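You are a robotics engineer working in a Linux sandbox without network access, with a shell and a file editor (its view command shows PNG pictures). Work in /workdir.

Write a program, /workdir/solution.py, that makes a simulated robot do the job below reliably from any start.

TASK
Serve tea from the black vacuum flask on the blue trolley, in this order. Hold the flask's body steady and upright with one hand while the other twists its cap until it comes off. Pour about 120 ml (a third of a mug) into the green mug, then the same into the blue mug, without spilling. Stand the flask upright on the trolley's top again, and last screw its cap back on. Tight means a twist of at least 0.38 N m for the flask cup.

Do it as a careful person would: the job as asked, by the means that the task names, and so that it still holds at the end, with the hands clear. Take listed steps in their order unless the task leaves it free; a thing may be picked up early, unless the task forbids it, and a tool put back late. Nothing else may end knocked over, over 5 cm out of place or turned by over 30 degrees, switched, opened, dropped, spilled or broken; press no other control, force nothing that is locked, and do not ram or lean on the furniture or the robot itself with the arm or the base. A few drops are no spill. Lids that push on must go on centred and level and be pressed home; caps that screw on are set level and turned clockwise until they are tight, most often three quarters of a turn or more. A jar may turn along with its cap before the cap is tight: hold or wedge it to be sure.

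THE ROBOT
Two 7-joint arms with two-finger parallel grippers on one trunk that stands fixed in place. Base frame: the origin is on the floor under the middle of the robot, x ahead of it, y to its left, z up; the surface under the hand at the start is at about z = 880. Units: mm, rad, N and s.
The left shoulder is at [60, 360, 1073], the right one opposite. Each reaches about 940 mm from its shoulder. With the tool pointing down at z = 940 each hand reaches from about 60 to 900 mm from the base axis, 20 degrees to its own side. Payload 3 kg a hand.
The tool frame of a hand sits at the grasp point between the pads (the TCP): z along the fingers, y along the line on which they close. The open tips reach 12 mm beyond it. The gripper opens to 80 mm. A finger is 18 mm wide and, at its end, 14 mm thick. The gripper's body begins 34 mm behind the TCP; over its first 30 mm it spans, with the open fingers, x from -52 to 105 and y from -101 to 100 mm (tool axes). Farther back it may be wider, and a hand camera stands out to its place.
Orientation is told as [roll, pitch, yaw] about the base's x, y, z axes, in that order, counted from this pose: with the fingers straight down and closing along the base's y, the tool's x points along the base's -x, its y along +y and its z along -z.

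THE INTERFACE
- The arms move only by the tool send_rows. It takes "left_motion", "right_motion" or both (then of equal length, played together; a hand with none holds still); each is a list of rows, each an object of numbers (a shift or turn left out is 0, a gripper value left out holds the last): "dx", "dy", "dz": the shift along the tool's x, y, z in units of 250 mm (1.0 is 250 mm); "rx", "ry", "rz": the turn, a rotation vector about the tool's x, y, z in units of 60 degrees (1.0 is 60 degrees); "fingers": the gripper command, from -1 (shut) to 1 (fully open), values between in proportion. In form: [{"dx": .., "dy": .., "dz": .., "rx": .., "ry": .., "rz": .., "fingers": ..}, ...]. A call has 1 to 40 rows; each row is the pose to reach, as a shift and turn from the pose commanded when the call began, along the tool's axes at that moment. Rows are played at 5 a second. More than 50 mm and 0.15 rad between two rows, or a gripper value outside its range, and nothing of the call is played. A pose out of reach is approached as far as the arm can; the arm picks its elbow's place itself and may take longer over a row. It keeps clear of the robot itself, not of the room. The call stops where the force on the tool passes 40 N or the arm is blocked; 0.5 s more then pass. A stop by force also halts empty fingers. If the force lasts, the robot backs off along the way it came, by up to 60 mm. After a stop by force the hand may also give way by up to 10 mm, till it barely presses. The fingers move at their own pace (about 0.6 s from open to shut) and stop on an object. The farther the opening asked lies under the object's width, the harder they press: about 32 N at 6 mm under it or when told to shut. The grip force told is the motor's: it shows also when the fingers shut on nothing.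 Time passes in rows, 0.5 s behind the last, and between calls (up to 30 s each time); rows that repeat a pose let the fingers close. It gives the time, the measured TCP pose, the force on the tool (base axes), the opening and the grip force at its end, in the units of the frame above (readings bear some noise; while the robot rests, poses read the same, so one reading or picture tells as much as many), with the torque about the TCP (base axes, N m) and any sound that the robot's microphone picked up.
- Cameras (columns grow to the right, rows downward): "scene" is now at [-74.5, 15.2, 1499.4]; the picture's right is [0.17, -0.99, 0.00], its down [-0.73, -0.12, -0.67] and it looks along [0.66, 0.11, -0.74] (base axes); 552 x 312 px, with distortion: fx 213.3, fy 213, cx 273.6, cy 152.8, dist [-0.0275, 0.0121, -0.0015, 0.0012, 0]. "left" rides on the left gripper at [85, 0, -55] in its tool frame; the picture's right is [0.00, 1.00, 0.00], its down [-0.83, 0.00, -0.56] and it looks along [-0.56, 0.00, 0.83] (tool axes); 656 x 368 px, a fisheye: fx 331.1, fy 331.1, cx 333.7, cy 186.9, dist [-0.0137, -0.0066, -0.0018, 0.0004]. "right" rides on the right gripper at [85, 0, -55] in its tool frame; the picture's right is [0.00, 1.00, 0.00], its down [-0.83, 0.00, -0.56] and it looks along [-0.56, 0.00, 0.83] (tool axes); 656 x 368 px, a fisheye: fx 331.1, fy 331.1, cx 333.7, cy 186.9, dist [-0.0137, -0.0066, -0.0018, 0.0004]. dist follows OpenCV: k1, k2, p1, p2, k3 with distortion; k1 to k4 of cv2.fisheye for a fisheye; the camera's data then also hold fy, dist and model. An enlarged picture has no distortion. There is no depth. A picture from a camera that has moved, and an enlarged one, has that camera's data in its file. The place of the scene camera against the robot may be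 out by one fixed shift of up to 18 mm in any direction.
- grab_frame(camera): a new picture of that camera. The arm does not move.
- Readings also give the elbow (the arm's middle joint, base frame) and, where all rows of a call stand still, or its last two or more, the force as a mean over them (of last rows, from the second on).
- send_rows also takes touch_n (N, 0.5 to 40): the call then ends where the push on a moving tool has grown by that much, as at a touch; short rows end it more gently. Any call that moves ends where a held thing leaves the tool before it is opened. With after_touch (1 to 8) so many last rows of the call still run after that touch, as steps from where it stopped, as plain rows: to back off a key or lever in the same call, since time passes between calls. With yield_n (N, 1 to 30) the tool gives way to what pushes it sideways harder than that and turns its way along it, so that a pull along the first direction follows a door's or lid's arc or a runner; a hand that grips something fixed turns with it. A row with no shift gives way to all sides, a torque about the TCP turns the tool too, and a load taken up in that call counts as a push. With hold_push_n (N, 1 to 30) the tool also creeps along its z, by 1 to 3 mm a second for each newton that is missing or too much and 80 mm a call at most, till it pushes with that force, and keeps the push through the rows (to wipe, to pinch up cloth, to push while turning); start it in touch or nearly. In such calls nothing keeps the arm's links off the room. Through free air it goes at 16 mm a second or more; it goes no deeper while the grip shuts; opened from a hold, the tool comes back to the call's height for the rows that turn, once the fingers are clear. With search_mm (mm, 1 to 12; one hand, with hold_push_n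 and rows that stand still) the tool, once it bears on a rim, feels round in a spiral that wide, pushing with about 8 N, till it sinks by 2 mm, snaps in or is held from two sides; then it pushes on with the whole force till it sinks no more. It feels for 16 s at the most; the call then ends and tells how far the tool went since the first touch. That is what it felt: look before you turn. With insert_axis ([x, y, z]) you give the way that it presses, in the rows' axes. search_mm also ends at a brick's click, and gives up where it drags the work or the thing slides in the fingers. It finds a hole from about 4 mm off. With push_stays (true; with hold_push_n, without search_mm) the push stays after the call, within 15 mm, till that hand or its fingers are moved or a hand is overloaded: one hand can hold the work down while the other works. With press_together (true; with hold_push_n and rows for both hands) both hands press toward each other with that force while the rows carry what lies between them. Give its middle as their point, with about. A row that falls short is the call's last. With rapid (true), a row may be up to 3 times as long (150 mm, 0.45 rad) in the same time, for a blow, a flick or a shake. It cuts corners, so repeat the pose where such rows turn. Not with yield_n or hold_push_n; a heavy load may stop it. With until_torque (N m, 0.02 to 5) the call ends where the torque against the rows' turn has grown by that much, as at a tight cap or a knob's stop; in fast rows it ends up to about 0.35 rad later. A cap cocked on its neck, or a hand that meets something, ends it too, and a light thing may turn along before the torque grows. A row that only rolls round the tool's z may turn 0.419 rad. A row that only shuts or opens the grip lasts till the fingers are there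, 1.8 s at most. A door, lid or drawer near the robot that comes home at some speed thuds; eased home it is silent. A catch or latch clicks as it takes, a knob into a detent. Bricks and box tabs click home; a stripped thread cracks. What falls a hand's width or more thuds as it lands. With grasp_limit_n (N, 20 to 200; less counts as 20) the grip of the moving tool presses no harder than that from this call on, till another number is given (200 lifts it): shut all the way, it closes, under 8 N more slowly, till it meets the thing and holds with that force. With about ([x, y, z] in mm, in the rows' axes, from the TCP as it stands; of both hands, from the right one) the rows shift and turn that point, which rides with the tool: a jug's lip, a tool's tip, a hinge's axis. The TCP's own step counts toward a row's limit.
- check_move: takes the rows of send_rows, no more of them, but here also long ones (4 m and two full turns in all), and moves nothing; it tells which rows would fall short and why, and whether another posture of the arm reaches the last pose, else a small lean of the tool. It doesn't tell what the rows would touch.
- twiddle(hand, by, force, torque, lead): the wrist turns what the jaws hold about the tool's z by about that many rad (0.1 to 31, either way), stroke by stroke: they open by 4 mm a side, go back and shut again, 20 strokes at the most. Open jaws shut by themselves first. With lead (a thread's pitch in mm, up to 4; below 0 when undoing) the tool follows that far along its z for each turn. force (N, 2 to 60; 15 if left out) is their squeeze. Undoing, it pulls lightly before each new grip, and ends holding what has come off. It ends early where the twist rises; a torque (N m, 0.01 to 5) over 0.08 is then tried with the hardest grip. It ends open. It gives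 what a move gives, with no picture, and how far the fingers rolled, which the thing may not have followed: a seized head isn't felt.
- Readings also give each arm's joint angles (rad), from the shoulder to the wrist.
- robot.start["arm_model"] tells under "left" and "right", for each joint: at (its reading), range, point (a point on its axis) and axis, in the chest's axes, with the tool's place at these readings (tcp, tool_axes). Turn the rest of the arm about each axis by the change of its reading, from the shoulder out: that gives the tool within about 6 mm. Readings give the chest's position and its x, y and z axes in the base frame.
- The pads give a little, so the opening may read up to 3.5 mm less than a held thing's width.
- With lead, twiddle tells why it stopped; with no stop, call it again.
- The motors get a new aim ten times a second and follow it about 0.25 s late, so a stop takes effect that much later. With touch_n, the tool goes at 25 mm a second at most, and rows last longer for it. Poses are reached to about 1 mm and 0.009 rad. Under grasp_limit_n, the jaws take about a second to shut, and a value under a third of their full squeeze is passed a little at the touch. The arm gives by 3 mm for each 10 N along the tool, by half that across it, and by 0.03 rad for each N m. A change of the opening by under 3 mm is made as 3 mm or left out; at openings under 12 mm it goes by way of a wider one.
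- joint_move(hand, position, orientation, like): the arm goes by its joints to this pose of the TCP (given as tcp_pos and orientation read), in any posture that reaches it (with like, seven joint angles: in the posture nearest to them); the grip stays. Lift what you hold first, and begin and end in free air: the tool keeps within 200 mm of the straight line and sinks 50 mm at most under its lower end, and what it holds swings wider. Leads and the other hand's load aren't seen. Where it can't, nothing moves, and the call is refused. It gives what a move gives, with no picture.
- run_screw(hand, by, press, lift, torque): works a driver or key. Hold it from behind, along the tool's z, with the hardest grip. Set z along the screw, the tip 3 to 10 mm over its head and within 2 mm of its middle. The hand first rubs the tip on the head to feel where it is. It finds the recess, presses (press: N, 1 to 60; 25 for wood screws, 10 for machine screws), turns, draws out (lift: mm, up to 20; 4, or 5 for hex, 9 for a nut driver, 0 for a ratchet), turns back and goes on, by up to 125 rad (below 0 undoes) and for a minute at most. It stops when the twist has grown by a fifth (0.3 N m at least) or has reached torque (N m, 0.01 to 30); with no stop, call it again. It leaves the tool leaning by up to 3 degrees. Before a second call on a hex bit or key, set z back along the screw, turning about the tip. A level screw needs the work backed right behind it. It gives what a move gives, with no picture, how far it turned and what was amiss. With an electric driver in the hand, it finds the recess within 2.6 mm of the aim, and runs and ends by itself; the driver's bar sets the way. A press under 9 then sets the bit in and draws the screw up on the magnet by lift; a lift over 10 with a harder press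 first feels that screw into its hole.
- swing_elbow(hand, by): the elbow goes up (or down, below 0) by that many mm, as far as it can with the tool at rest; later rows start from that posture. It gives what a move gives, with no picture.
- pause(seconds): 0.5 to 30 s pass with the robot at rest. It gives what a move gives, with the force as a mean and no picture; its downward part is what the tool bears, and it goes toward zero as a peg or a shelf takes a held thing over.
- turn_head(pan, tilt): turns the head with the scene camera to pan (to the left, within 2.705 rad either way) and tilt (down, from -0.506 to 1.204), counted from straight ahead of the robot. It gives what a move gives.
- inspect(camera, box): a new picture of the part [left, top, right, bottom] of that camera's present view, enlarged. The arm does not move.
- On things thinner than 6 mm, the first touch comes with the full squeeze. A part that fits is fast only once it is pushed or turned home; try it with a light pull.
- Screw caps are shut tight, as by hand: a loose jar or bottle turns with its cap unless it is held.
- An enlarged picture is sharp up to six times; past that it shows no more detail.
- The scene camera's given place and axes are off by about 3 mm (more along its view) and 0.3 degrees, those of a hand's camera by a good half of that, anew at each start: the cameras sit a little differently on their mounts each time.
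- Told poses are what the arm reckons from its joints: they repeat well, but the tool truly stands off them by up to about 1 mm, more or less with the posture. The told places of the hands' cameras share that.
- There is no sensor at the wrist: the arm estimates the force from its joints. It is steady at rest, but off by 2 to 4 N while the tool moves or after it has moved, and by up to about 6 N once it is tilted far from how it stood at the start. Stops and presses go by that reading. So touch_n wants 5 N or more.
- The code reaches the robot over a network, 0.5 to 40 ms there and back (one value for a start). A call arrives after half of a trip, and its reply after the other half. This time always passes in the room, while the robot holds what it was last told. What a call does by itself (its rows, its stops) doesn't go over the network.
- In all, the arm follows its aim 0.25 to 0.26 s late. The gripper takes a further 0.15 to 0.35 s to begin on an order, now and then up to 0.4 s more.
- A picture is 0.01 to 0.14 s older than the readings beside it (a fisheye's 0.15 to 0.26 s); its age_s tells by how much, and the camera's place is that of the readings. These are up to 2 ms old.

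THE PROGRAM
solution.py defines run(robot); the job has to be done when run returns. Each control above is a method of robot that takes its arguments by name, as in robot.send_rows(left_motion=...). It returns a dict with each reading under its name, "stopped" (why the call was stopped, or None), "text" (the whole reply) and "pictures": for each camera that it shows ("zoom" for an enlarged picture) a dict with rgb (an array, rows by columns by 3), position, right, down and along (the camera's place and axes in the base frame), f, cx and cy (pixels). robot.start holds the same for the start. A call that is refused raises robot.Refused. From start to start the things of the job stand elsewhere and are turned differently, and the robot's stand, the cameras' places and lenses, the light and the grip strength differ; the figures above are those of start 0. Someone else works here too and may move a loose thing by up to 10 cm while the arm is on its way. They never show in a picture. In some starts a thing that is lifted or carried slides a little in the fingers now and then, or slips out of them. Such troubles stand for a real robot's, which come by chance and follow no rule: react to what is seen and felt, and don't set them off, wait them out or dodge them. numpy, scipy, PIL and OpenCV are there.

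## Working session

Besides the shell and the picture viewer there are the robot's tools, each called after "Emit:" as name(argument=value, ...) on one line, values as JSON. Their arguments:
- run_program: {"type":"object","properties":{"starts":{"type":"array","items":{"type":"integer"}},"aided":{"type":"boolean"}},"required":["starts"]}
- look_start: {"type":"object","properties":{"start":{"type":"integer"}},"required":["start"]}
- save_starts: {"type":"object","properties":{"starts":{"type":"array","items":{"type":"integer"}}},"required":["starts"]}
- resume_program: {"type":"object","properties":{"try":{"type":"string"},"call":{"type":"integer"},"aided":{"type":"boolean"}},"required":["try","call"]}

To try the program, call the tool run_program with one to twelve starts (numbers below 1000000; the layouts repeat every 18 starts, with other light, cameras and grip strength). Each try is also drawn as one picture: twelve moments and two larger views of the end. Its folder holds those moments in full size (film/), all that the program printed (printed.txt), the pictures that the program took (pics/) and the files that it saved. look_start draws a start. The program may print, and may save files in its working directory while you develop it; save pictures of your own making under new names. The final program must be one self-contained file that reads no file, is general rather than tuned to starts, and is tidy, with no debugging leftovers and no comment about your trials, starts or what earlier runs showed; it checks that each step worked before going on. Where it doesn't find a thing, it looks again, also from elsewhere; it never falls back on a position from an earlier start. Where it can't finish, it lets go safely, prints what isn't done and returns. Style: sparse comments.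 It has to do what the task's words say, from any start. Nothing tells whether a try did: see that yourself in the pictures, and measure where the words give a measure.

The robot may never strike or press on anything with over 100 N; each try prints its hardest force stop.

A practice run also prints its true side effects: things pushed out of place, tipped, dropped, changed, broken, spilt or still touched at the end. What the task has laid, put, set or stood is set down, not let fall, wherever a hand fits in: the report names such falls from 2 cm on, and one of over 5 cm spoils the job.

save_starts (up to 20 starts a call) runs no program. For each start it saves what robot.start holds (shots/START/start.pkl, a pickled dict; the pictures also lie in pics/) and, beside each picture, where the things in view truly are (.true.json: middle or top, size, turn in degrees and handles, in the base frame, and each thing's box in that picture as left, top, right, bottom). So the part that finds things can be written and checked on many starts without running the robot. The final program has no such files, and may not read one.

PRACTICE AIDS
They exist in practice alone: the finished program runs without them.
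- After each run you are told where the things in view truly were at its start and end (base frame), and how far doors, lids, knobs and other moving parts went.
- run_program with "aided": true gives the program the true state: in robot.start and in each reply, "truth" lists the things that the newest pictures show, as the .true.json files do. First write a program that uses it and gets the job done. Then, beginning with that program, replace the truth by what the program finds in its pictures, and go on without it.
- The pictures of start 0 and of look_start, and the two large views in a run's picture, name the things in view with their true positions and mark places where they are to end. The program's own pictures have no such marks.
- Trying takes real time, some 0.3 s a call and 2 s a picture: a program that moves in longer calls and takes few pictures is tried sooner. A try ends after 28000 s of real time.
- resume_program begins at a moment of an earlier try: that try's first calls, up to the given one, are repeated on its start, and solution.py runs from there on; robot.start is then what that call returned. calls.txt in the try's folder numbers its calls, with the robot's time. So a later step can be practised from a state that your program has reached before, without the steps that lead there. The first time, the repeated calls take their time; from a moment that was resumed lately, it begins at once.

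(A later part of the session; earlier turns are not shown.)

```bash
cd /workdir/dev && cat src/c_plan.py
```

```text
# Models and plans

HAND_SKIN = np.vstack([
    lattice([-10, 10], [-54, 54], [12]), lattice([-10, 10], [-68, 68], [-24]),
    lattice([-32, 32], [-75, -38, 0, 38, 75], [-34, -66, -100]), lattice([-24, 24], [-101, 101], [-34, -66, -100]),
    lattice([-52], [-30, 30], [-40, -90]), lattice([65, 105], [-26, 26], [-34, -80]),
    rings([(48, -120), (52, -160), (55, -200), (55, -240), (55, -280)], 8)])
HAND_BALLS = np.array([[0, -65, -65, 50], [0, 0, -70, 55], [0, 65, -65, 50], [82, 0, -58, 38], [0, -45, -8, 28],
                       [0, 45, -8, 28], [0, 0, 8, 48], [0, 0, -140, 55], [0, 0, -220, 65]], float)
# A chair frame hangs from the hoist, sloping up toward the trolley's left edge; placed from the middle of the top.
SLUNG_FRAME = np.array([[x, 400 + s, 700 - s] for x, s in lattice(around(225, 45), np.arange(0, 400, 50))])
FLASK_SKIN = rings([(FLASK_R, h) for h in np.linspace(0, SHOULDER_H, 7)]
                   + [(NECK_R, h) for h in np.linspace(205, FLASK_H, 3)], 16)


class Arm:
    def __init__(self, start, hand):
        model, chest = start["arm_model"][hand], np.array(start["chest position"])
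        self.zero = np.array(model["at"])
        self.low, self.high = np.array(model["range"]).T
        self.low[3] = 0.45  # The elbow is at full stretch here, well before its stop.
        self.points, self.axes = np.array(model["point"]) + chest, unit(np.array(model["axis"]))
        self.mirror = 1 if hand == "right" else -1
        self.tcp = np.array(model["tcp"]) + chest
        self.tool = Rotation.from_matrix(np.array(model["tool_axes"]).T).as_matrix()

    def forward(self, q):
        R, t = np.eye(3), np.zeros(3)
        points, axes = np.empty((7, 3)), np.empty((7, 3))
        for i in range(7):
            points[i], axes[i] = R @ self.points[i] + t, R @ self.axes[i]
            R = R @ spin(self.axes[i], q[i] - self.zero[i])
            t = points[i] - R @ self.points[i]
        return (R @ self.tcp + t, R @ self.tool), points, axes

    def solve(self, pose, q, rounds):
        mid, half = (self.low + self.high) / 2, (self.high - self.low) / 2
        for n in range(rounds):
            (p, R), points, axes = self.forward(q)
            error = np.r_[(pose[0] - p) / 300, rotvec(pose[1] @ R.T)]
            if np.linalg.norm(error) < 2e-3 and n > 1:
                return q
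            J = np.vstack([np.cross(axes, p - points).T / 300, axes.T])
            inverse = J.T @ np.linalg.inv(J @ J.T + 1e-3 * np.eye(6))
            relief = -0.15 * ((q - mid) / half) ** 5 * (n < rounds // 3)
            dq = inverse @ error + relief - inverse @ (J @ relief)
            q = np.clip(q + dq * min(1, 0.4 / (np.abs(dq).max() + 1e-9)), self.low, self.high)
        return None

    def trace(self, q, poses):
        """Joint angles along the poses, or None where the arm cannot follow them."""
        path = []
        for pose in poses:
            q = self.solve(pose, q, 14 if path else 40)
            if q is None:
                return None
            path.append(q)

    def margin(self, path):
        return -1.0 if path is None else float(np.minimum(path - self.low, self.high - path).min())

    def balls(self, q):
        """The hand, the forearm and the plate on its side as rows of middle and radius."""
        tool, joints, axes = self.forward(q)
        plate = joints[5] + self.mirror * (72 * axes[5] - np.outer([0, 65, 130], axes[4]))
        middles = np.vstack([placed(HAND_BALLS[:, :3], tool), np.linspace(joints[3], joints[5], 6), plate])
        return np.c_[middles, np.r_[HAND_BALLS[:, 3], [75] * 6, 62, 56, 48]]


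def ball_gap(a, b):
    return float((np.linalg.norm(a[:, None, :3] - b[:, :3], axis=2) - a[:, None, 3] - b[:, 3]).min())


class Trolley:
    def __init__(self, centre, turn):
        self.centre, self.turn, self.top, self.things = centre, turn, ROUGH_TOP, {}

    def point(self, xy, height=0.0):
        return np.r_[xy, self.top + height]

    def overhang(self, xy):
        return (np.abs((xy - self.centre) @ spin(UP, self.turn)[:2, :2]) - MAT_HALF).max(-1)

    def places(self, near, step, inset):
        """Places on the top, nearest first."""
        places = near + lattice(around(800, step), around(800, step))
        places = places[self.overhang(places) < -inset]
        return places[np.argsort(np.linalg.norm(places - near, axis=1))]

    def overhead(self):
        middles = placed(SLUNG_FRAME, upright(self.centre, self.top, self.turn))
        return np.c_[middles, np.full(len(middles), 50)]

    def posts(self, but=None):
        """The things on the top as cylinders; a mug's handle may be turned any way."""
        return [(xy, r, self.top + h) for name, xy in self.things.items() if name != but for r, h in POSTS[name]]

    def gap(self, points, but=None):
        return min(np.maximum(np.linalg.norm(points[:, :2] - xy, axis=1) - r, points[:, 2] - z).min()
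                   for xy, r, z in self.posts(but))

    def rise(self, points, over):
        """How far the points have to go up to pass that far over the top and the things on it."""
        floor = np.full(len(points), self.top)
        for xy, r, z in self.posts():
            near = np.linalg.norm(points[:, :2] - xy, axis=1) < r + 12
            floor[near] = np.maximum(floor[near], z)
        return float((floor + over - points[:, 2]).max())


class Hold:
    """How the flask sits in the right hand: the height of the grip, its axis's depth and lean in the pads."""

    def __init__(self, height=GRIP_H, depth=GRIP_DEPTH, lean=0.0):
        self.height, self.depth, self.lean = height, depth, lean
        self.axes = spin([0, 1, 0], lean) @ side_axes(0).T
        self.foot = depth * UP - height * self.axes[:, 2]

    def slid(self, mm):
        return Hold(self.height + mm, self.depth, self.lean)

    def flask(self, tool):
        return placed(self.foot, tool), tool[1] @ self.axes

    def tool(self, flask):
        R = flask[1] @ self.axes.T
        return flask[0] - R @ self.foot, R

    def skin(self, flask):
        return np.vstack([placed(FLASK_SKIN, flask), placed(HAND_SKIN, self.tool(flask))])

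    def balls(self, arm, q):
        middles = placed(np.outer([25, 70, 115, 160, 220], UP), self.flask(arm.forward(q)[0]))
        return np.vstack([arm.balls(q), np.c_[middles, [45, 45, 45, 45, 32]]])


class Pour:
    """Flask poses that bring the lip over a mug as the flask tilts (degrees) toward a bearing."""

    def __init__(self, trolley, hold, mug, bearing, hand_side):
        self.bearing, self.hand_side = bearing, hand_side
        self.lip = trolley.point(mug, MUG_H + 18) - 8 * heading(bearing)
        self.tilts = np.linspace(FIRST_TILT, LAST_TILT, 10)
        self.lifts = np.array([max(0.0, trolley.rise(hold.skin(self.lowest(t)), 13)) for t in self.tilts])
        foot = self.at(FIRST_TILT)[0]
        self.early = np.linspace(0, FIRST_TILT, 6)
        self.feet = np.array([foot + UP * trolley.rise(hold.skin((foot, self.axes(t))), CLEARANCE)
                              for t in self.early[:-1]] + [foot])

    def axes(self, tilt):
        return spin(np.cross(UP, heading(self.bearing)), np.radians(tilt)) @ spin(UP, self.bearing + self.hand_side)

    def lowest(self, tilt):
        R = self.axes(tilt)
        return self.lip - R @ (FLASK_H * UP + NECK_R * heading(-self.hand_side)), R

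    def at(self, tilt):
        if tilt < FIRST_TILT:
            return np.array([np.interp(tilt, self.early, c) for c in self.feet.T]), self.axes(tilt)
        return raised(self.lowest(tilt), np.interp(tilt, self.tilts, self.lifts))

    def between(self, a, b, step):
        return [self.at(t) for t in np.linspace(a, b, 1 + max(1, int(np.ceil(abs(b - a) / step))))[1:]]


def carry_path(trolley, hold, a, b):
    """Flask poses from a to b, as low as the things on the top allow, and the greatest lift among them."""
    way = [a] + steps(a, b, 12, 0.05)
    need = np.array([max(0.0, trolley.rise(hold.skin(f), CLEARANCE)) for f in way])
    index = np.arange(len(way))
    lifts = [(need - 8.0 * np.maximum(0, np.abs(index - k) - 1)).max() for k in index]
    marks = [a] + [raised(f, h) for f, h in zip(way, lifts)] + [b]
    poses = [f for m, n in zip(marks, marks[1:]) if not close(m, n, 0.3, 0.005) for f in steps(m, n, 16, 0.06)]
    return poses or [b], max(lifts)


def backed(tool, mm):
    return tool[0] - mm * tool[1][:, 2], tool[1]


def hand_gap(trolley, tool, standoff):
    return trolley.gap(np.vstack([placed(HAND_SKIN, backed(tool, d)) for d in np.linspace(0, standoff, 8)]))


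def plan_grasp(arm, trolley, xy):
    """The side from which to take the flask, and from how far off; or None."""
    options = []
    for azimuth, standoff in lattice(np.radians(np.arange(30, 156, 5)), [210, 140, 75]):
        tool = Hold().tool(upright(xy, trolley.top, azimuth))
        gap = hand_gap(trolley, tool, standoff)
        if gap > -15:
            margin = arm.margin(arm.trace(SIDE_POSTURE, [backed(tool, d) for d in np.linspace(standoff, 0, 4)]))
            score = min(gap, 25) / 12 + 3 * min(margin, 0.45) + standoff / 200 - 0.4 * abs(azimuth - np.pi / 2)
            options += [(score, azimuth, standoff)] * (margin > 0.05)
    return max(options)[1:] if options else None


def cap_pose(trolley, xy):
    return trolley.point(xy, CAPPED_H - CAP_DEPTH), down_axes(np.radians(30))


def cap_in_reach(arm, q, trolley, xy):
    seat = cap_pose(trolley, xy)
    return arm.margin(arm.trace(q, [raised(seat, 100), raised(seat, 50), seat])) > 0.3


def plan_stand(arm, q, trolley, hold, here, near, suits):
    """An upright flask pose on the top, as near to a place as the other things and the arm allow; or None."""
    places = trolley.places(near, 20, 55)
    options = lattice(np.arange(len(places)), np.radians(np.arange(50, 141, 10)))
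    index, azimuths = options[:, 0].astype(int), options[:, 1]
    costs = (np.linalg.norm(places - near, axis=1)[index] / 100 + 0.4 * np.abs(azimuths - np.pi / 2)
             + 0.3 * np.abs(azimuths - bearing_of(here[1][:, 0])))
    unsuited = set()
    for k in np.argsort(costs):
        spot = upright(places[index[k]], trolley.top, azimuths[k])
        tool = Hold().tool(spot)
        if index[k] in unsuited or trolley.gap(placed(FLASK_SKIN, spot)) < 25 or hand_gap(trolley, tool, 90) < 15:
            continue
        if not suits(spot[0][:2]):
            unsuited.add(index[k])
        elif arm.margin(arm.trace(q, steps(hold.tool(here), tool, 60, 0.25) + [backed(tool, 90)])) > 0.08:
            return spot
    return None


def plan_pour(arm, q, trolley, hold, here, mug):
    """The lowest pour that the arm follows with ease, and its joint angles over the tilt; or None."""
    options = []
    for bearing, hand_side in np.radians(lattice(np.arange(-20, 181, 10), np.arange(-60, 76, 15))):
        if 40 < np.degrees(bearing + hand_side) < 165:
            pour = Pour(trolley, hold, mug, bearing, hand_side)
            cost = (pour.lifts[4:8].mean() / 25 + (pour.feet[:, 2].max() - trolley.top) / 150
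                    + max(0.0, trolley.overhang(pour.feet[0, :2]) + 30) / 100 + 0.15 * abs(abs(hand_side) - 0.7))
            options.append((cost, pour))
    lowest, best = np.inf, None
    for cost, pour in sorted(options, key=lambda option: option[0]):
        if cost > lowest:
            break
        way, lift = carry_path(trolley, hold, here, pour.at(0))
        tilting = pour.between(0, LAST_TILT, 8)
        path = arm.trace(q, [hold.tool(f) for f in way[::-4][::-1] + tilting])
        if path is not None:
            cost += (lift / 200 + 6 * max(0.0, 0.4 - arm.margin(path[-len(tilting):]))
                     + 3 * max(0.0, 0.2 - arm.margin(path)))
            if cost < lowest:
                lowest, best = cost, (pour, path[-len(tilting) - 1:])
    return best


def swept_in_serving(arm, q, trolley, hold, first, last):
    """Points that the flask and the right hand will pass low over the top."""
    poses = [first]
    for colour in COLOURS:
        plan = plan_pour(arm, q, trolley, hold, poses[-1], trolley.things[colour])
        if plan:
            pour, q = plan[0], plan[1][0]
            poses += carry_path(trolley, hold, poses[-1], pour.at(0))[0] + pour.between(LAST_TILT, 0, 8)
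    poses += carry_path(trolley, hold, poses[-1], last)[0]
    points = np.vstack([hold.skin(f) for f in poses])
    return points[points[:, 2] < trolley.top + CAP_H + CLEARANCE]


def aloft(trolley, pose):
    """A pose of the left hand that passes over the flask, a little nearer to its shoulder."""
    return trolley.point(pose[0][:2] + [-60, 35], 305), pose[1]


def leaves_room(trolley, cap, obstacles):
    return ball_gap(np.r_[trolley.point(cap, 130), 85][None], obstacles) > 0


def cap_grip(trolley, xy, azimuth, lying=False, slant=0.0):
    """The left hand's pose round the cap on the top, leaning toward its camera's side by the slant."""
    side = np.sign(slant) * heading(azimuth)
    if lying:
        offset = 21 * side + (CAP_R + 7) * UP
    else:
        offset = 8 * side + (CAP_H - (10 if slant else CAP_DEPTH)) * UP
    return trolley.point(xy) + offset, spin(np.cross(UP, heading(azimuth)), slant) @ down_axes(azimuth)


def plan_cap_grip(arm, q, trolley, xy, obstacles, room, azimuths=WRIST_AZIMUTHS, slants=()):
    """The best azimuth for the left hand at a place on the top, with that much room; or None."""
    highest, best, obstacles = -np.inf, None, np.vstack([obstacles, trolley.overhead()])
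    for azimuth in azimuths:
        poses = [cap_grip(trolley, xy, azimuth)] + [cap_grip(trolley, xy, azimuth, True, s) for s in slants]
        gap = trolley.gap(np.vstack([placed(HAND_SKIN, pose) for pose in poses]), but="cap")
        path = arm.trace(q, [aloft(trolley, poses[0]), raised(poses[0], 115), *poses]) if gap > room else None
        if arm.margin(path) > 0.1 + room / 100:
            gap = min(gap, ball_gap(np.vstack([arm.balls(j) for j in path]), obstacles))
            score = min(gap, 50) / 25 + 3 * min(arm.margin(path), 0.5) - 0.2 * abs(wrapped(azimuth - 1))
            if gap > room and score > highest:
                highest, best = score, azimuth
    return best


def plan_cap_place(arm, q, trolley, near, shunned, obstacles, slants=()):
    """A place and an azimuth for the cap: near a point, away from the shunned ones and from the edges; or None."""
    places = trolley.places(near, 20, 50)
    costs = (np.linalg.norm(places - near, axis=1) + 1.5 * np.maximum(0, 110 + trolley.overhang(places))
             + 8 * np.maximum(0, 70 - KDTree(shunned[:, :2]).query(places)[0]))
    for xy in places[np.argsort(costs)]:
        if leaves_room(trolley, xy, obstacles) and trolley.gap(trolley.point(xy)[None], but="cap") > CAP_RIM_R + 10:
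            azimuth = plan_cap_grip(arm, q, trolley, xy, obstacles, 12, slants=slants)
            if azimuth is not None:
                return xy, azimuth
    return None


def view_pose(target, bearing, distance, slope=np.radians(58), off_axis=np.radians(17)):
    """Tool pose whose camera sees the target clear of the fingers."""
    h = heading(bearing)
    R = spin(np.cross(UP, h), slope + off_axis - np.pi / 2) @ down_axes(bearing + np.pi)
    return target - distance * (h * np.cos(slope) - UP * np.sin(slope)) - R @ CAMERA, R


def plan_view(arm, q, here, target, distances, obstacles, dislike):
    """The bearing and pose from which the left camera best sees a target, clear of the obstacles; or None."""
    highest, best = -np.inf, None
    for bearing, distance in lattice(np.radians(np.arange(-150, 51, 10)), distances):
        pose = view_pose(target, bearing, distance)
        score = -dislike(bearing, placed(CAMERA, pose)) - distance / 400
        path = arm.trace(q, steps(here, pose, 70, 0.3)) if score + 4 > highest else None
        if path is not None:
            gap = ball_gap(np.vstack([arm.balls(j) for j in path]), obstacles)
            score += min(gap, 60) / 25 + 4 * min(arm.margin(path), 0.4)
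            if gap > 5 and score > highest:
                highest, best = score, (bearing, pose)
    return best
```

```bash
cd /workdir/dev && sed -n 1,360p src/d_job.py
```

```text
# The robot

class Unfinished(Exception):
    pass


def as_row(base, pose):
    shift, turn = base[1].T @ (pose[0] - base[0]) / 250, rotvec(base[1].T @ pose[1]) / np.radians(60)
    return dict(zip(("dx", "dy", "dz", "rx", "ry", "rz"), map(float, (*shift, *turn))))


class Body:
    def __init__(self, robot):
        self.robot, self.now, self.mounts = robot, robot.start, {}
        self.arms = {hand: Arm(robot.start, hand) for hand in ("left", "right")}
        for hand in self.arms:
            self.calibrated(hand, robot.start["pictures"][hand])

    def call(self, name, **args):
        reply = getattr(self.robot, name)(**args)
        if "left_tcp_pos" in reply:
            self.now = reply
        return reply

    def read(self, hand, key):
        return np.array(self.now[f"{hand}_{key}"], float)

    def joints(self, hand):
        return self.read(hand, "joint angles")

    def pose(self, hand):
        turn = Rotation.from_euler("xyz", self.read(hand, "orientation"))
        return self.read(hand, "tcp_pos"), turn.as_matrix() @ HOME_AXES

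    def holds(self, hand):
        return 60 < self.read(hand, "opening") < 77

    def calibrated(self, camera, picture):
        pic = {**picture, **{k: np.array(picture[k], float) for k in ("position", "right", "down", "along")}}
        if camera in self.arms:
            tool, opening = self.pose(camera), self.read(camera, "opening")
            if self.mounts.get(camera) is None and opening > 78:
                self.mounts[camera] = mount_shift({**pic, "position": placed(CAMERA, tool)}, tool, opening)
            if self.mounts.get(camera) is not None:
                pic["position"] = placed(CAMERA + self.mounts[camera], tool)
        return pic

    def grab(self, camera):
        return self.calibrated(camera, self.call("grab_frame", camera=camera)["pictures"][camera])

    def look(self, camera):
        self.call("pause", seconds=0.5)
        return self.grab(camera)

    def zoom(self, camera, box):
        return self.calibrated(camera, self.call("inspect", camera=camera, box=box)["pictures"]["zoom"])

    def send(self, hand, rows, **args):
        stopped = self.call("send_rows", **{f"{hand}_motion": rows}, **args)["stopped"]
        if stopped and "left the tool" in stopped:
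            self.call("pause", seconds=1)
        return stopped

    def play(self, hand, poses, **args):
        """Moves through the poses; returns why it was stopped, or None."""
        poses = steps(self.pose(hand), poses[0], 45, 0.13) + poses[1:]
        for k in range(0, len(poses), 40):
            base = self.pose(hand)
            stopped = self.send(hand, [as_row(base, p) for p in poses[k:k + 40]], **args)
            if stopped:
                return stopped
        return None

    def go(self, hand, pose, mm=40.0, rad=0.12, within=4.0):
        for _ in range(3):
            stopped = self.play(hand, steps(self.pose(hand), pose, mm, rad))
            if stopped or close(self.pose(hand), pose, within, within / 100 + 0.003):
                break
        if not close(self.pose(hand), pose, max(within, 4), max(within, 4) / 100):
            raise Unfinished(f"the {hand} hand was held up ({stopped or 'out of reach'})")

    def feel(self, hand, pose, newtons):
        """Moves slowly to the pose; True where it touches something on the way."""
        return bool(self.play(hand, steps(self.pose(hand), pose, 4, 0.04), touch_n=newtons))

    def grip(self, hand, shut):
        self.send(hand, [{"fingers": -1 if shut else 1}] * 2)

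    def roll(self, wrist, step=0.38, rise=0.0, **args):
        """Turns the left hand about its own axis until its last joint reads the given angle."""
        turn = (self.joints("left")[6] - wrist) / np.radians(60)
        n = int(np.clip(np.ceil(abs(turn) * np.radians(60) / step), 1, 40))
        return self.send("left", [{"rz": turn * k / n, "dz": -rise / 250 * k / n} for k in range(1, n + 1)], **args)


# The job

class TeaService(Body):
    def __init__(self, robot):
        super().__init__(robot)
        self.trolley = self.lookout = self.home = None
        self.hold, self.steepest = Hold(), 0.0
        self.flask_lifted = self.in_corner = self.cap_loose = False

    def flask(self):
        return self.hold.flask(self.pose("right"))

    def tilt(self):
        return float(np.degrees(np.arccos(self.flask()[1][2, 2])))

    def right_side(self, xy=None):
        """The right arm and the flask as obstacles to the left arm: as they are, or with the flask stood at xy."""
        shift = np.zeros(3) if xy is None else self.trolley.point(xy) - self.flask()[0]
        return self.hold.balls(self.arms["right"], self.joints("right")) + np.r_[shift, 0]

    def suits_flask(self, xy):
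        cap = self.trolley.things.get("cap")
        return ((cap is None or leaves_room(self.trolley, cap, self.right_side(xy)))
                and cap_in_reach(self.arms["left"], self.joints("left"), self.trolley, xy))

    def park_left(self):
        self.go("left", self.lookout, within=60)

    def aim_left(self, target, distances, obstacles, dislike, tried):
        """Takes the left camera to a view of the target from a side not tried yet."""
        def cost(bearing, eye):
            return dislike(bearing, eye) + 3 * sum(abs(bearing - b) < 0.5 for b in tried)
        view = plan_view(self.arms["left"], self.joints("left"), self.pose("left"), target, distances,
                         np.vstack([obstacles, self.trolley.overhead()]), cost)
        if view:
            tried.append(view[0])
            self.play("left", steps(self.pose("left"), view[1], 40, 0.12))
        return view is not None

    def look_round(self, xy, tried):
        """A picture of a place on the top, past the right arm."""
        target, obstacles = self.trolley.point(xy, 60), self.right_side()

        def hidden(_, eye):
            return max(0.0, -ball_gap(np.c_[np.linspace(target, eye, 12), np.full(12, 45)], obstacles)) / 20
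        self.aim_left(target, [450, 510], obstacles, hidden, tried)
        return self.look("left")

    # Finding things

    def find_trolley(self):
        for pan in (0.0, 0.5, -0.5):
            self.call("turn_head", pan=pan, tilt=0.72)
            found = trolley_in(self.look("scene"), 600 * heading(pan) + ROUGH_TOP * UP, 600)
            if found:
                break
        else:
            raise Unfinished("the trolley is not in sight")
        trolley = self.trolley = Trolley(*found)
        self.lookout = view_pose(trolley.point(trolley.centre - [45, 0], 40), -np.pi / 2, 540, 1.08, 0.47)
        self.go("right", (trolley.point(trolley.centre - [80, 320], 450), self.pose("right")[1]), within=30)
        self.park_left()
        pic = self.look("left")
        trolley.centre, trolley.turn = trolley_in(pic, trolley.point(trolley.centre), 400) or found
        rims = [fit_rim(self.zoom("left", box_round(pic, rim, 65)), rim) for rim in self.note_mugs(pic).values()]
        heights = [rim[2] - RIM_H for rim, share in rims if share > 0.7]
        trolley.top = np.mean(heights or [trolley.top])

    def last_seen(self, name):
        return self.trolley.things.get(name, self.trolley.centre)

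    def note_mugs(self, pic):
        seen = mugs_in(pic, self.trolley.point(self.trolley.centre, RIM_H), 310)
        seen = {colour: rim for colour, rim in seen.items() if self.trolley.overhang(rim[:2]) < 15}
        self.trolley.things.update({colour: rim[:2] for colour, rim in seen.items()})
        return seen

    def note_cap(self, pic):
        """Looks for the cap where it was last, then all over the top; True where it is seen."""
        trolley = self.trolley
        places = trolley.places(self.last_seen("cap"), 3, 15)
        for colour in COLOURS:
            places = places[np.linalg.norm(places - trolley.things[colour], axis=1) > MUG_R + CAP_R - 5]
        feet = np.c_[places, np.full(len(places), trolley.top)]
        for foot in (cap_in(pic, some) for some in (feet[:60], feet)):
            if foot is not None:
                if apart(foot[:2], trolley.things.get("cap", np.inf)) > 3.5:
                    trolley.things["cap"] = foot[:2]
                return True
        return False

    def note_things(self):
        pic = self.look("left")
        seen = set(self.note_mugs(pic))
        return seen | {"cap"} if self.cap_loose and not self.holds("left") and self.note_cap(pic) else seen

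    def moved_since(self, before):
        return any(apart(xy, before.get(name, np.inf)) > 10 for name, xy in self.trolley.things.items())

    def find_things(self):
        """Looks over the top from the lookout, and from elsewhere for a mug that is not seen; returns what is seen."""
        seen, tried = self.note_things(), {colour: [] for colour in COLOURS}
        for colour in COLOURS * 3:
            if colour not in seen:
                seen |= set(self.note_mugs(self.look_round(self.last_seen(colour), tried[colour])))
        if any(tried.values()):
            self.park_left()
        if not all(colour in self.trolley.things for colour in COLOURS):
            raise Unfinished("a mug is not in sight")
        return seen

    def find_flask(self, by_hand, tried):
        trolley = self.trolley
        if by_hand:
            pic = self.look_round(trolley.centre, tried)
            self.park_left()
        else:
            pic = self.zoom("scene", box_round(self.look("scene"), trolley.point(trolley.centre, 80), 380))
        places = trolley.places(trolley.centre, 4, -15)
        return flask_from_above(pic, np.c_[places, np.full(len(places), trolley.top)])

    # Taking, carrying and standing the flask

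    def take_flask(self):
        foot, tried = None, []
        for attempt in range(8):
            if foot is None:
                foot = self.find_flask(attempt % 2, tried)
            if foot is not None:
                foot = self.reach_for_flask(foot)
            if self.holds("right"):
                self.home = self.flask()[0][:2]
                return
        raise Unfinished("the flask was not found or could not be gripped")

    def reach_for_flask(self, foot):
        """Tries to grip the flask from the side; returns where it was last seen, or None."""
        trolley, arm, things = self.trolley, self.arms["right"], dict(self.trolley.things)
        plan = plan_grasp(arm, trolley, foot[:2])
        if plan is None:
            return None
        azimuth, standoff = plan
        tool = Hold().tool(upright(foot[:2], trolley.top, azimuth))
        room, entry = min(10, hand_gap(trolley, tool, standoff) - 5), backed(tool, standoff)
        posture = arm.trace(SIDE_POSTURE, [entry, raised(entry, 150), raised(entry, 290)])
        self.call("joint_move", hand="right", position=list(raised(entry, 290)[0]),
                  orientation=[0, -np.pi / 2, azimuth], like=list(SIDE_POSTURE if posture is None else posture[-1]))
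        self.go("right", raised(entry, 150), mm=30)
        self.note_things()
        if not self.moved_since(things):
            self.go("right", entry, mm=25)
            for distance, leeway in ((75, 45), (9, 15)):
                expected, foot = foot, flask_ahead(self.look("right"), foot, 140)
                if foot is None or apart(foot, expected) > leeway:
                    break
                tool = Hold().tool(upright(foot[:2], trolley.top, azimuth))
                if hand_gap(trolley, tool, standoff) < room:
                    break
                self.go("right", backed(tool, max(distance, 55)), mm=25, within=1.0)
            else:
                if not self.feel("right", backed(tool, 9), 9) and self.close_on_flask():
                    return foot
                self.grip("right", False)
                self.go("right", backed(tool, 55), mm=10)
            self.go("right", entry, mm=25)
        self.go("right", raised(entry, 290))
        return foot

    def close_on_flask(self):
        """Centres the open right hand on the standing flask and grips it."""
        pic, tool = self.look("right"), self.pose("right")
        seen = flask_in_hand(pic, tool, 3.0)
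        if seen is None:
            return False
        point, axis = seen
        self.hold = Hold()
        standing = upright(placed(point - 48 * axis, tool)[:2], self.trolley.top, bearing_of(tool[1][:, 2]))
        self.go("right", self.hold.tool(standing), mm=5, rad=0.04, within=0.8)
        self.grip("right", True)
        return self.holds("right")

    def check_hold(self):
        """Notes how the flask sits in the fingers; False where that is not seen."""
        seen = flask_in_hand(self.grab("right"), self.pose("right"), 0.7)
        if not self.holds("right"):
            raise Unfinished("the flask has left the hand")
        if seen:
            depth, lean = seen[0][2], np.arcsin(seen[1][2])
            if abs(depth - self.hold.depth) > 1.5 or abs(lean - self.hold.lean) > 0.03:
                self.hold = Hold(self.hold.height, depth, lean)
        return seen is not None

    def move_flask(self, poses):
        return self.play("right", [self.hold.tool(f) for f in poses])

    def carry(self, poses):
        """Moves the flask a little at a time. Where it sinks, it is stood, gripped anew and False is returned."""
        self.flask_lifted = True
        loads = [-self.read("right", "wrist_force")[2]]
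        for k in range(0, len(poses), 2):
            self.check_hold()
            stopped = self.move_flask(poses[k:k + 2])
            loads.append(-self.read("right", "wrist_force")[2])
            if stopped or loads[-1] < max(loads[-4:]) - 6.5:
                self.hold = self.hold.slid(np.clip(self.flask()[0][2] - self.trolley.top, 0, CLEARANCE))
                self.stand_nearby()
                return False
        if not close(self.flask(), poses[-1], 12, 0.08):
            raise Unfinished("the right arm could not follow its path")
        return True

    def way_to_stand(self, near, suits):
        self.check_hold()
        spot = plan_stand(self.arms["right"], self.joints("right"), self.trolley, self.hold, self.flask(), near, suits)
        if spot is None:
            raise Unfinished("there is no free place for the flask")
        return spot, carry_path(self.trolley, self.hold, self.flask(), raised(spot, CLEARANCE))[0]

    def put_down(self, spot):
        """Lowers the flask until the top bears it, lets it settle and grips it again."""
        self.check_hold()
        self.go("right", self.hold.tool(raised(spot, CLEARANCE)), mm=6, rad=0.04, within=1.5)
        p, R = self.pose("right")
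        lowest, before = (self.trolley.point(p[:2], GRIP_H - 7), R), np.inf
        while before - self.pose("right")[0][2] > 3:
            before = self.pose("right")[0][2]
            if not self.feel("right", lowest, 6) and before == p[2]:
                raise Unfinished("the flask did not meet the top")
        self.flask_lifted = False
        self.grip("right", False)
        if not self.close_on_flask():
            raise Unfinished("the flask could not be gripped again")

    def stand_nearby(self):
        spot, way = self.way_to_stand(self.flask()[0][:2], lambda _: True)
        self.move_flask(way)
        self.put_down(spot)

    def stand_flask(self):
        """Stands the flask near its old place, where the left hand can work the cap."""
        for _ in range(6):
            self.find_things()
            things = dict(self.trolley.things)
            spot, way = self.way_to_stand(self.home, self.suits_flask)
            if self.carry(way):
                self.note_things()
                if not self.moved_since(things):
                    return self.put_down(spot)
        raise Unfinished("the flask could not be carried to a free place")

    def make_room(self):
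        """Stands the flask in the near right corner, out of the left hand's way; False where that is done already."""
        if self.in_corner:
            return False
        self.in_corner = True
        self.home = placed(np.r_[55 - MAT_HALF, 0], upright(self.trolley.centre, 0, self.trolley.turn))[:2]
        self.stand_flask()
        return True

    # The cap

    def over_cap(self, seat, height):
        """The left hand's pose at a height over the cap's seat, turned as it is now."""
```

```bash
cd /workdir/dev && sed -n 360,710p src/d_job.py
```

```text
        """The left hand's pose at a height over the cap's seat, turned as it is now."""
        return seat[0] + height * UP, down_axes(bearing_of(self.pose("left")[1][:, 0]))

    def grip_on_neck(self, seat, height):
        """Opens the fingers, brings them round the cap on the neck and shuts them; True where the cap is there."""
        if self.read("left", "opening") < 78:
            self.grip("left", False)
        if self.feel("left", self.over_cap(seat, height), 10):
            self.send("left", [{"dz": -6 / 250}])
        self.grip("left", True)
        return self.holds("left")

    def carry_cap(self, poses):
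        """Moves the cap through the poses; False where it has slipped out."""
        for pose in poses:
            if self.holds("left"):
                self.play("left", steps(self.pose("left"), pose, 25, 0.12))
            if self.holds("left"):
                self.go("left", pose, within=8)
        return self.holds("left")

    def lift_cap(self, rest, height):
        """Lifts the gripped cap off its rest. Where it slides in the fingers it is put back and False is returned."""
        self.play("left", steps(self.pose("left"), self.over_cap(rest, height), 8, 0.05))
        low = cap_hangs_low(self.look("left"), self.pose("left"))
        if low and self.holds("left"):
            self.feel("left", self.over_cap(rest, 0), 6)
        return self.holds("left") and not low

    def open_flask(self):
        self.find_trolley()
        self.find_things()
        self.take_flask()
        if not self.suits_flask(self.home):
            self.stand_flask()
        place = self.place_for_cap() or self.make_room() and self.place_for_cap()
        seat = cap_pose(self.trolley, self.flask()[0][:2])
        self.go("left", raised(seat, 80))
        self.go("left", raised(seat, 48), within=1.5)
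        if self.feel("left", seat, 10):
            raise Unfinished("the fingers do not pass the cap")
        self.twist_off(seat)
        if place:
            self.set_cap_down(place)
        self.park_left()

    def twist_off(self, seat):
        """Unscrews the cap, with open fingers round it to begin with, and lifts it clear of the neck."""
        for stroke in range(8):
            self.roll(WRIST_CLOCKWISE)
            if not self.grip_on_neck(seat, 3 if stroke else 0):
                raise Unfinished("the cap is not between the fingers")
            self.roll(WRIST_CLOCKWISE + 0.3, step=0.05)
            self.roll(WRIST_ANTICLOCKWISE, step=0.3, rise=2.4, until_torque=0.5)
            if not self.holds("right"):
                raise Unfinished("the flask has left the hand")
            before = self.pose("left")[0][2]
            self.send("left", [{"dz": -2.5 / 250}, {"dz": -5 / 250}])
            if self.pose("left")[0][2] - before > 3:
                return self.lift_off_neck(seat)
            self.send("left", [{"dz": 5 / 250}])
            self.grip("left", False)
        raise Unfinished("the cap does not come off")

    def lift_off_neck(self, seat):
        """Lifts the loose cap; where it slips it is taken again, unless it has fallen off the flask."""
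        self.cap_loose = True
        for _ in range(4):
            if self.lift_cap(seat, 80):
                break
            if not self.grip_on_neck(seat, 4):
                self.grip("left", False)
                self.go("left", self.over_cap(seat, 80), mm=15)
                break
        else:
            self.cap_loose = False
            raise Unfinished("the cap keeps slipping")
        self.roll(WRIST_MIDDLE)

    def place_for_cap(self):
        trolley, arm, q, flask = self.trolley, self.arms["right"], self.joints("right"), self.flask()
        last = plan_stand(arm, q, trolley, self.hold, flask, self.home, self.suits_flask) or flask
        self.home = last[0][:2]
        place = plan_cap_place(self.arms["left"], self.joints("left"), trolley, flask[0][:2],
                               swept_in_serving(arm, q, trolley, self.hold, flask, last),
                               np.vstack([self.right_side(), self.right_side(self.home)]))
        return place and cap_grip(trolley, *place)

    def lower_cap(self, place):
        """Carries the cap to a place on the top and opens the fingers; False where it has slipped out on the way."""
        there = self.carry_cap([aloft(self.trolley, place), raised(place, 115), raised(place, 30)])
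        if there:
            self.feel("left", raised(place, -6), 6)
            self.trolley.things["cap"] = place[0][:2]
        self.grip("left", False)
        return there

    def set_cap_down(self, place):
        self.lower_cap(place)
        self.leave_top()

    def tip_cap(self, xy, azimuth, lying, slants):
        """Gives the held cap a quarter turn: it is set down, taken aslant, leant past its balance and let go."""
        rest, take, leave = (cap_grip(self.trolley, xy, azimuth, lying, slant) for slant in (0, *slants))
        if self.lower_cap(rest):
            self.go("left", backed(rest, 12), mm=8)
            self.go("left", backed(take, 12), mm=8, rad=0.08)
            self.feel("left", take, 8)
            self.grip("left", True)
            over = self.trolley.point(xy, 85)
            if self.carry_cap([(over, take[1]), (over, leave[1])]):
                self.feel("left", (over - 35 * UP, leave[1]), 6)
            self.grip("left", False)
            self.go("left", backed(self.pose("left"), 45), mm=10)
            self.go("left", raised(rest, 115), mm=20)
        self.leave_top()

    def leave_top(self):
        p, R = self.pose("left")
        if self.trolley and p[2] < self.trolley.top + 280:
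            self.go("left", (np.r_[p[:2], max(p[2] + 45, self.trolley.top + 150)], R), mm=12, within=40)
            self.go("left", aloft(self.trolley, (p, R)), within=40)

    def take_cap(self):
        """Picks the cap up from the top and lifts it over the flask's height."""
        trolley, tried = self.trolley, []
        for attempt in range(6):
            if attempt:
                self.note_cap(self.look_round(self.last_seen("cap") if attempt % 2 else trolley.centre, tried))
                self.park_left()
            grip = "cap" in trolley.things and plan_cap_grip(
                self.arms["left"], self.joints("left"), trolley, trolley.things["cap"], self.right_side(), 0)
            if not grip:
                continue
            self.go("left", aloft(trolley, grip))
            self.go("left", raised(grip, 115), mm=30)
            seen = "cap" in self.note_things()
            if (seen or attempt > 1) and apart(trolley.things["cap"], grip[0][:2]) < 10:
                grip = np.r_[trolley.things["cap"], grip[0][2]], grip[1]
                self.go("left", raised(grip, 48), mm=20, within=1.5)
                if not self.feel("left", grip, 10):
                    self.grip("left", True)
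                    if self.lift_cap(grip, 60) and self.carry_cap([raised(grip, 115), aloft(trolley, grip)]):
                        return
                self.grip("left", False)
            self.leave_top()
        raise Unfinished("the cap was not found or could not be gripped")

    def seat_cap(self, seat):
        """Lowers the held cap over the neck, feeling round where it bears on the lip; True where it sits level."""
        def on_lip():
            return self.holds("left") and self.pose("left")[0][2] > seat[0][2] + 16
        if not self.carry_cap([raised(seat, 90)]):
            return False
        self.roll(WRIST_ANTICLOCKWISE)
        self.play("left", [self.over_cap(seat, 78)])
        self.feel("left", self.over_cap(seat, -8), 12)
        if on_lip():
            self.send("left", [{}] * 5, hold_push_n=8, search_mm=7)
        if not on_lip() and self.grip_on_neck(seat, 4) and not on_lip():
            return True
        self.lift_off_neck(seat)
        return False

    def twist(self):
        return (self.read("left", "wrist_torque")[2] - self.read("right", "wrist_torque")[2]) / 2

    def twist_on(self, seat):
        """Turns the seated cap clockwise until it is tight; False where it binds too early to be on its thread."""
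        turned, slack = 0.0, self.twist()
        for _ in range(6):
            before, hardest = self.joints("left")[6], 0.0
            if self.roll(WRIST_CLOCKWISE, step=0.105, hold_push_n=5, until_torque=0.3):
                for _ in range(10):
                    self.send("left", [{"rz": 0.06}] * 2)
                    hardest = max(hardest, self.twist() - slack)
                    if hardest > 0.58:
                        break
            turned += before - self.joints("left")[6]
            if hardest > (0.58 if turned < 2 * np.pi else 0.46):
                print(f"Cap: turned {np.degrees(turned):.0f} degrees, up to {hardest:.2f} N m")
                return turned > 1.5 * np.pi
            self.grip("left", False)
            self.roll(WRIST_ANTICLOCKWISE)
            slack = self.twist()
            if not self.grip_on_neck(seat, 1):
                break
        raise Unfinished("the cap does not get tight")

    def close_flask(self):
        for _ in range(5):
            if not self.holds("left"):
                self.grip("left", False)
                self.take_cap()
            seat = cap_pose(self.trolley, self.flask()[0][:2])
            if self.seat_cap(seat):
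                self.cap_loose = False
                if self.twist_on(seat):
                    return
                self.grip("left", False)
                self.twist_off(seat)
        raise Unfinished("the cap does not go on level")

    # Pouring

    def fill(self, colour):
        arm, tried = self.arms["right"], []
        for _ in range(8):
            if colour not in self.find_things():
                raise Unfinished("the mug is not in sight")
            self.check_hold()
            if self.hold.depth > GRIP_DEPTH + 2.5:
                self.stand_nearby()
            things = dict(self.trolley.things)
            plan = plan_pour(arm, self.joints("right"), self.trolley, self.hold, self.flask(), things[colour])
            if plan is None:
                raise Unfinished("the mug is out of reach")
            pour, path = plan
            if not self.carry(carry_path(self.trolley, self.hold, self.flask(), pour.at(0))[0]):
                continue
            self.note_things()
            if self.moved_since(things) or not self.carry(pour.between(0, FIRST_TILT, 3.6)):
                continue

            def off_side(bearing, _):
                aside = abs(wrapped(bearing - pour.bearing - np.pi))
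                return 0.6 * abs(aside - 0.7) + 2 * (aside > 1.8)
            obstacles, amount = np.vstack([self.hold.balls(arm, q) for q in path[6:]]), None
            if self.aim_left(self.trolley.point(things[colour], 60), [360, 420, 480], obstacles, off_side, tried):
                pic = self.look("left")
                if colour in self.note_mugs(pic) and not self.moved_since(things):
                    amount = self.pour_portion(pour, pic, self.trolley.things[colour])
            self.park_left()
            self.carry(pour.between(FIRST_TILT, 0, 3.6))
            if amount is not None:
                print(f"The {colour} mug: {amount:.0f} ml")
                if abs(amount - PORTION) > 25:
                    raise Unfinished("the amount is not right")
                return
        raise Unfinished("the flask could not be brought over the mug")

    def aim_lip(self, pour, rim, pic):
        """The pour set right for how the flask now sits in the hand."""
        slide = flask_slide(pic, self.flask()) if self.check_hold() else None
        if slide is not None and abs(slide) > 6:
            self.hold = self.hold.slid(-slide)
        return Pour(self.trolley, self.hold, rim[:2], pour.bearing, pour.hand_side)

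    def pour_portion(self, pour, pic, mug):
        """Pours from the first tilt and back to it; returns what is in the mug, or None where it was lost from view."""
        box = box_round(pic, self.trolley.point(mug, 75), 85)
        pic = self.zoom("left", box)
        rim, share = fit_rim(pic, self.trolley.point(mug, RIM_H))
        amount = tea_in(pic, rim, self.flask()) if share > 0.6 else None
        for _ in range(3):
            if amount is None or amount > PORTION - 14 or self.steepest == LAST_TILT:
                break
            pour = self.let_run(pour, rim, box, amount)
            self.move_flask(pour.between(self.tilt(), max(FIRST_TILT, self.tilt() - 12), 4))
            self.call("pause", seconds=1)
            self.check_hold()
            amount = tea_in(self.zoom("left", box), rim, self.flask())
        self.move_flask(pour.between(self.tilt(), FIRST_TILT, 3))
        return amount

    def let_run(self, pour, rim, box, amount):
        """Tilts on until the mug has nearly its portion; returns the pour as last aimed."""
        tilt, then, step, running = self.tilt(), self.now["t"] - 1, 0.0, False
        while tilt < LAST_TILT:
            pic = self.zoom("left", box)
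            seen = tea_in(pic, rim, self.flask())
            if seen is None:
                break
            rate = max(0.0, seen - amount) / max(0.3, self.now["t"] - then)
            amount, then, running = max(amount, seen), self.now["t"], running or rate > 0
            if amount + 0.35 * rate > PORTION - 12:
                break
            if rate < 3:
                before = self.tilt()
                pour = self.aim_lip(pour, rim, pic)
                tilt += self.tilt() - before
            dry_step = float(np.clip((max(74, self.steepest - 4) - tilt) / 2, 1, 4))
            step = stream_step(amount, rate, step) if running else dry_step
            tilt = min(LAST_TILT, tilt + step)
            self.steepest = max(self.steepest, tilt)
            if self.move_flask([pour.at(tilt)]):
                break
        return pour

    # The end

    def clear_left(self):
        if self.cap_loose and self.holds("left"):
            self.leave_top()
            place = self.place_for_cap()
            if place is None:
                raise Unfinished("there is no free place for the cap")
            self.set_cap_down(place)
        self.grip("left", False)
        self.leave_top()

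    def clear_right(self):
        if self.flask_lifted and self.holds("right"):
            self.stand_nearby()
        if self.holds("right"):
            foot = self.flask()[0]
            self.grip("right", False)
            self.go("right", backed(self.pose("right"), 85), mm=8)
            pic = self.look("right")
            self.go("right", raised(self.pose("right"), 150), mm=25, within=30)
            if not self.cap_loose and flask_ahead(pic, foot, 40) is None:
                raise Unfinished("the flask is not seen standing with its cap on")


def stream_step(amount, rate, last_step):
    """Degrees to tilt further to keep up a thin stream; near the end each step is given time to show."""
    if amount > PORTION - 35 and last_step > 0.25:
        return 0.0
    wanted = np.clip((PORTION - amount) / 4, 6, 14)
    return float(np.clip((wanted - rate) / 16 + wanted / 30, 0, 1))


def run(robot):
    job = TeaService(robot)
    left_undone = ["take the cap off", *(f"pour into the {colour} mug" for colour in COLOURS), "stand the flask",
                   "screw the cap on", "take the right hand away", "take the left hand away"]

    def done(step, action, *args):
        try:
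            action(*args)
        except (Unfinished, robot.Refused) as why:
            print(f"Could not {step}: {why}")
            return False
        left_undone.remove(step)
        return True

    if done("take the cap off", job.open_flask):
        all(done(f"pour into the {colour} mug", job.fill, colour) for colour in COLOURS)
        if done("stand the flask", job.stand_flask):
            done("screw the cap on", job.close_flask)
    done("take the left hand away", job.clear_left)
    done("take the right hand away", job.clear_right)
    print("Not done: " + "; ".join(left_undone) if left_undone else "Tea is served.")
```

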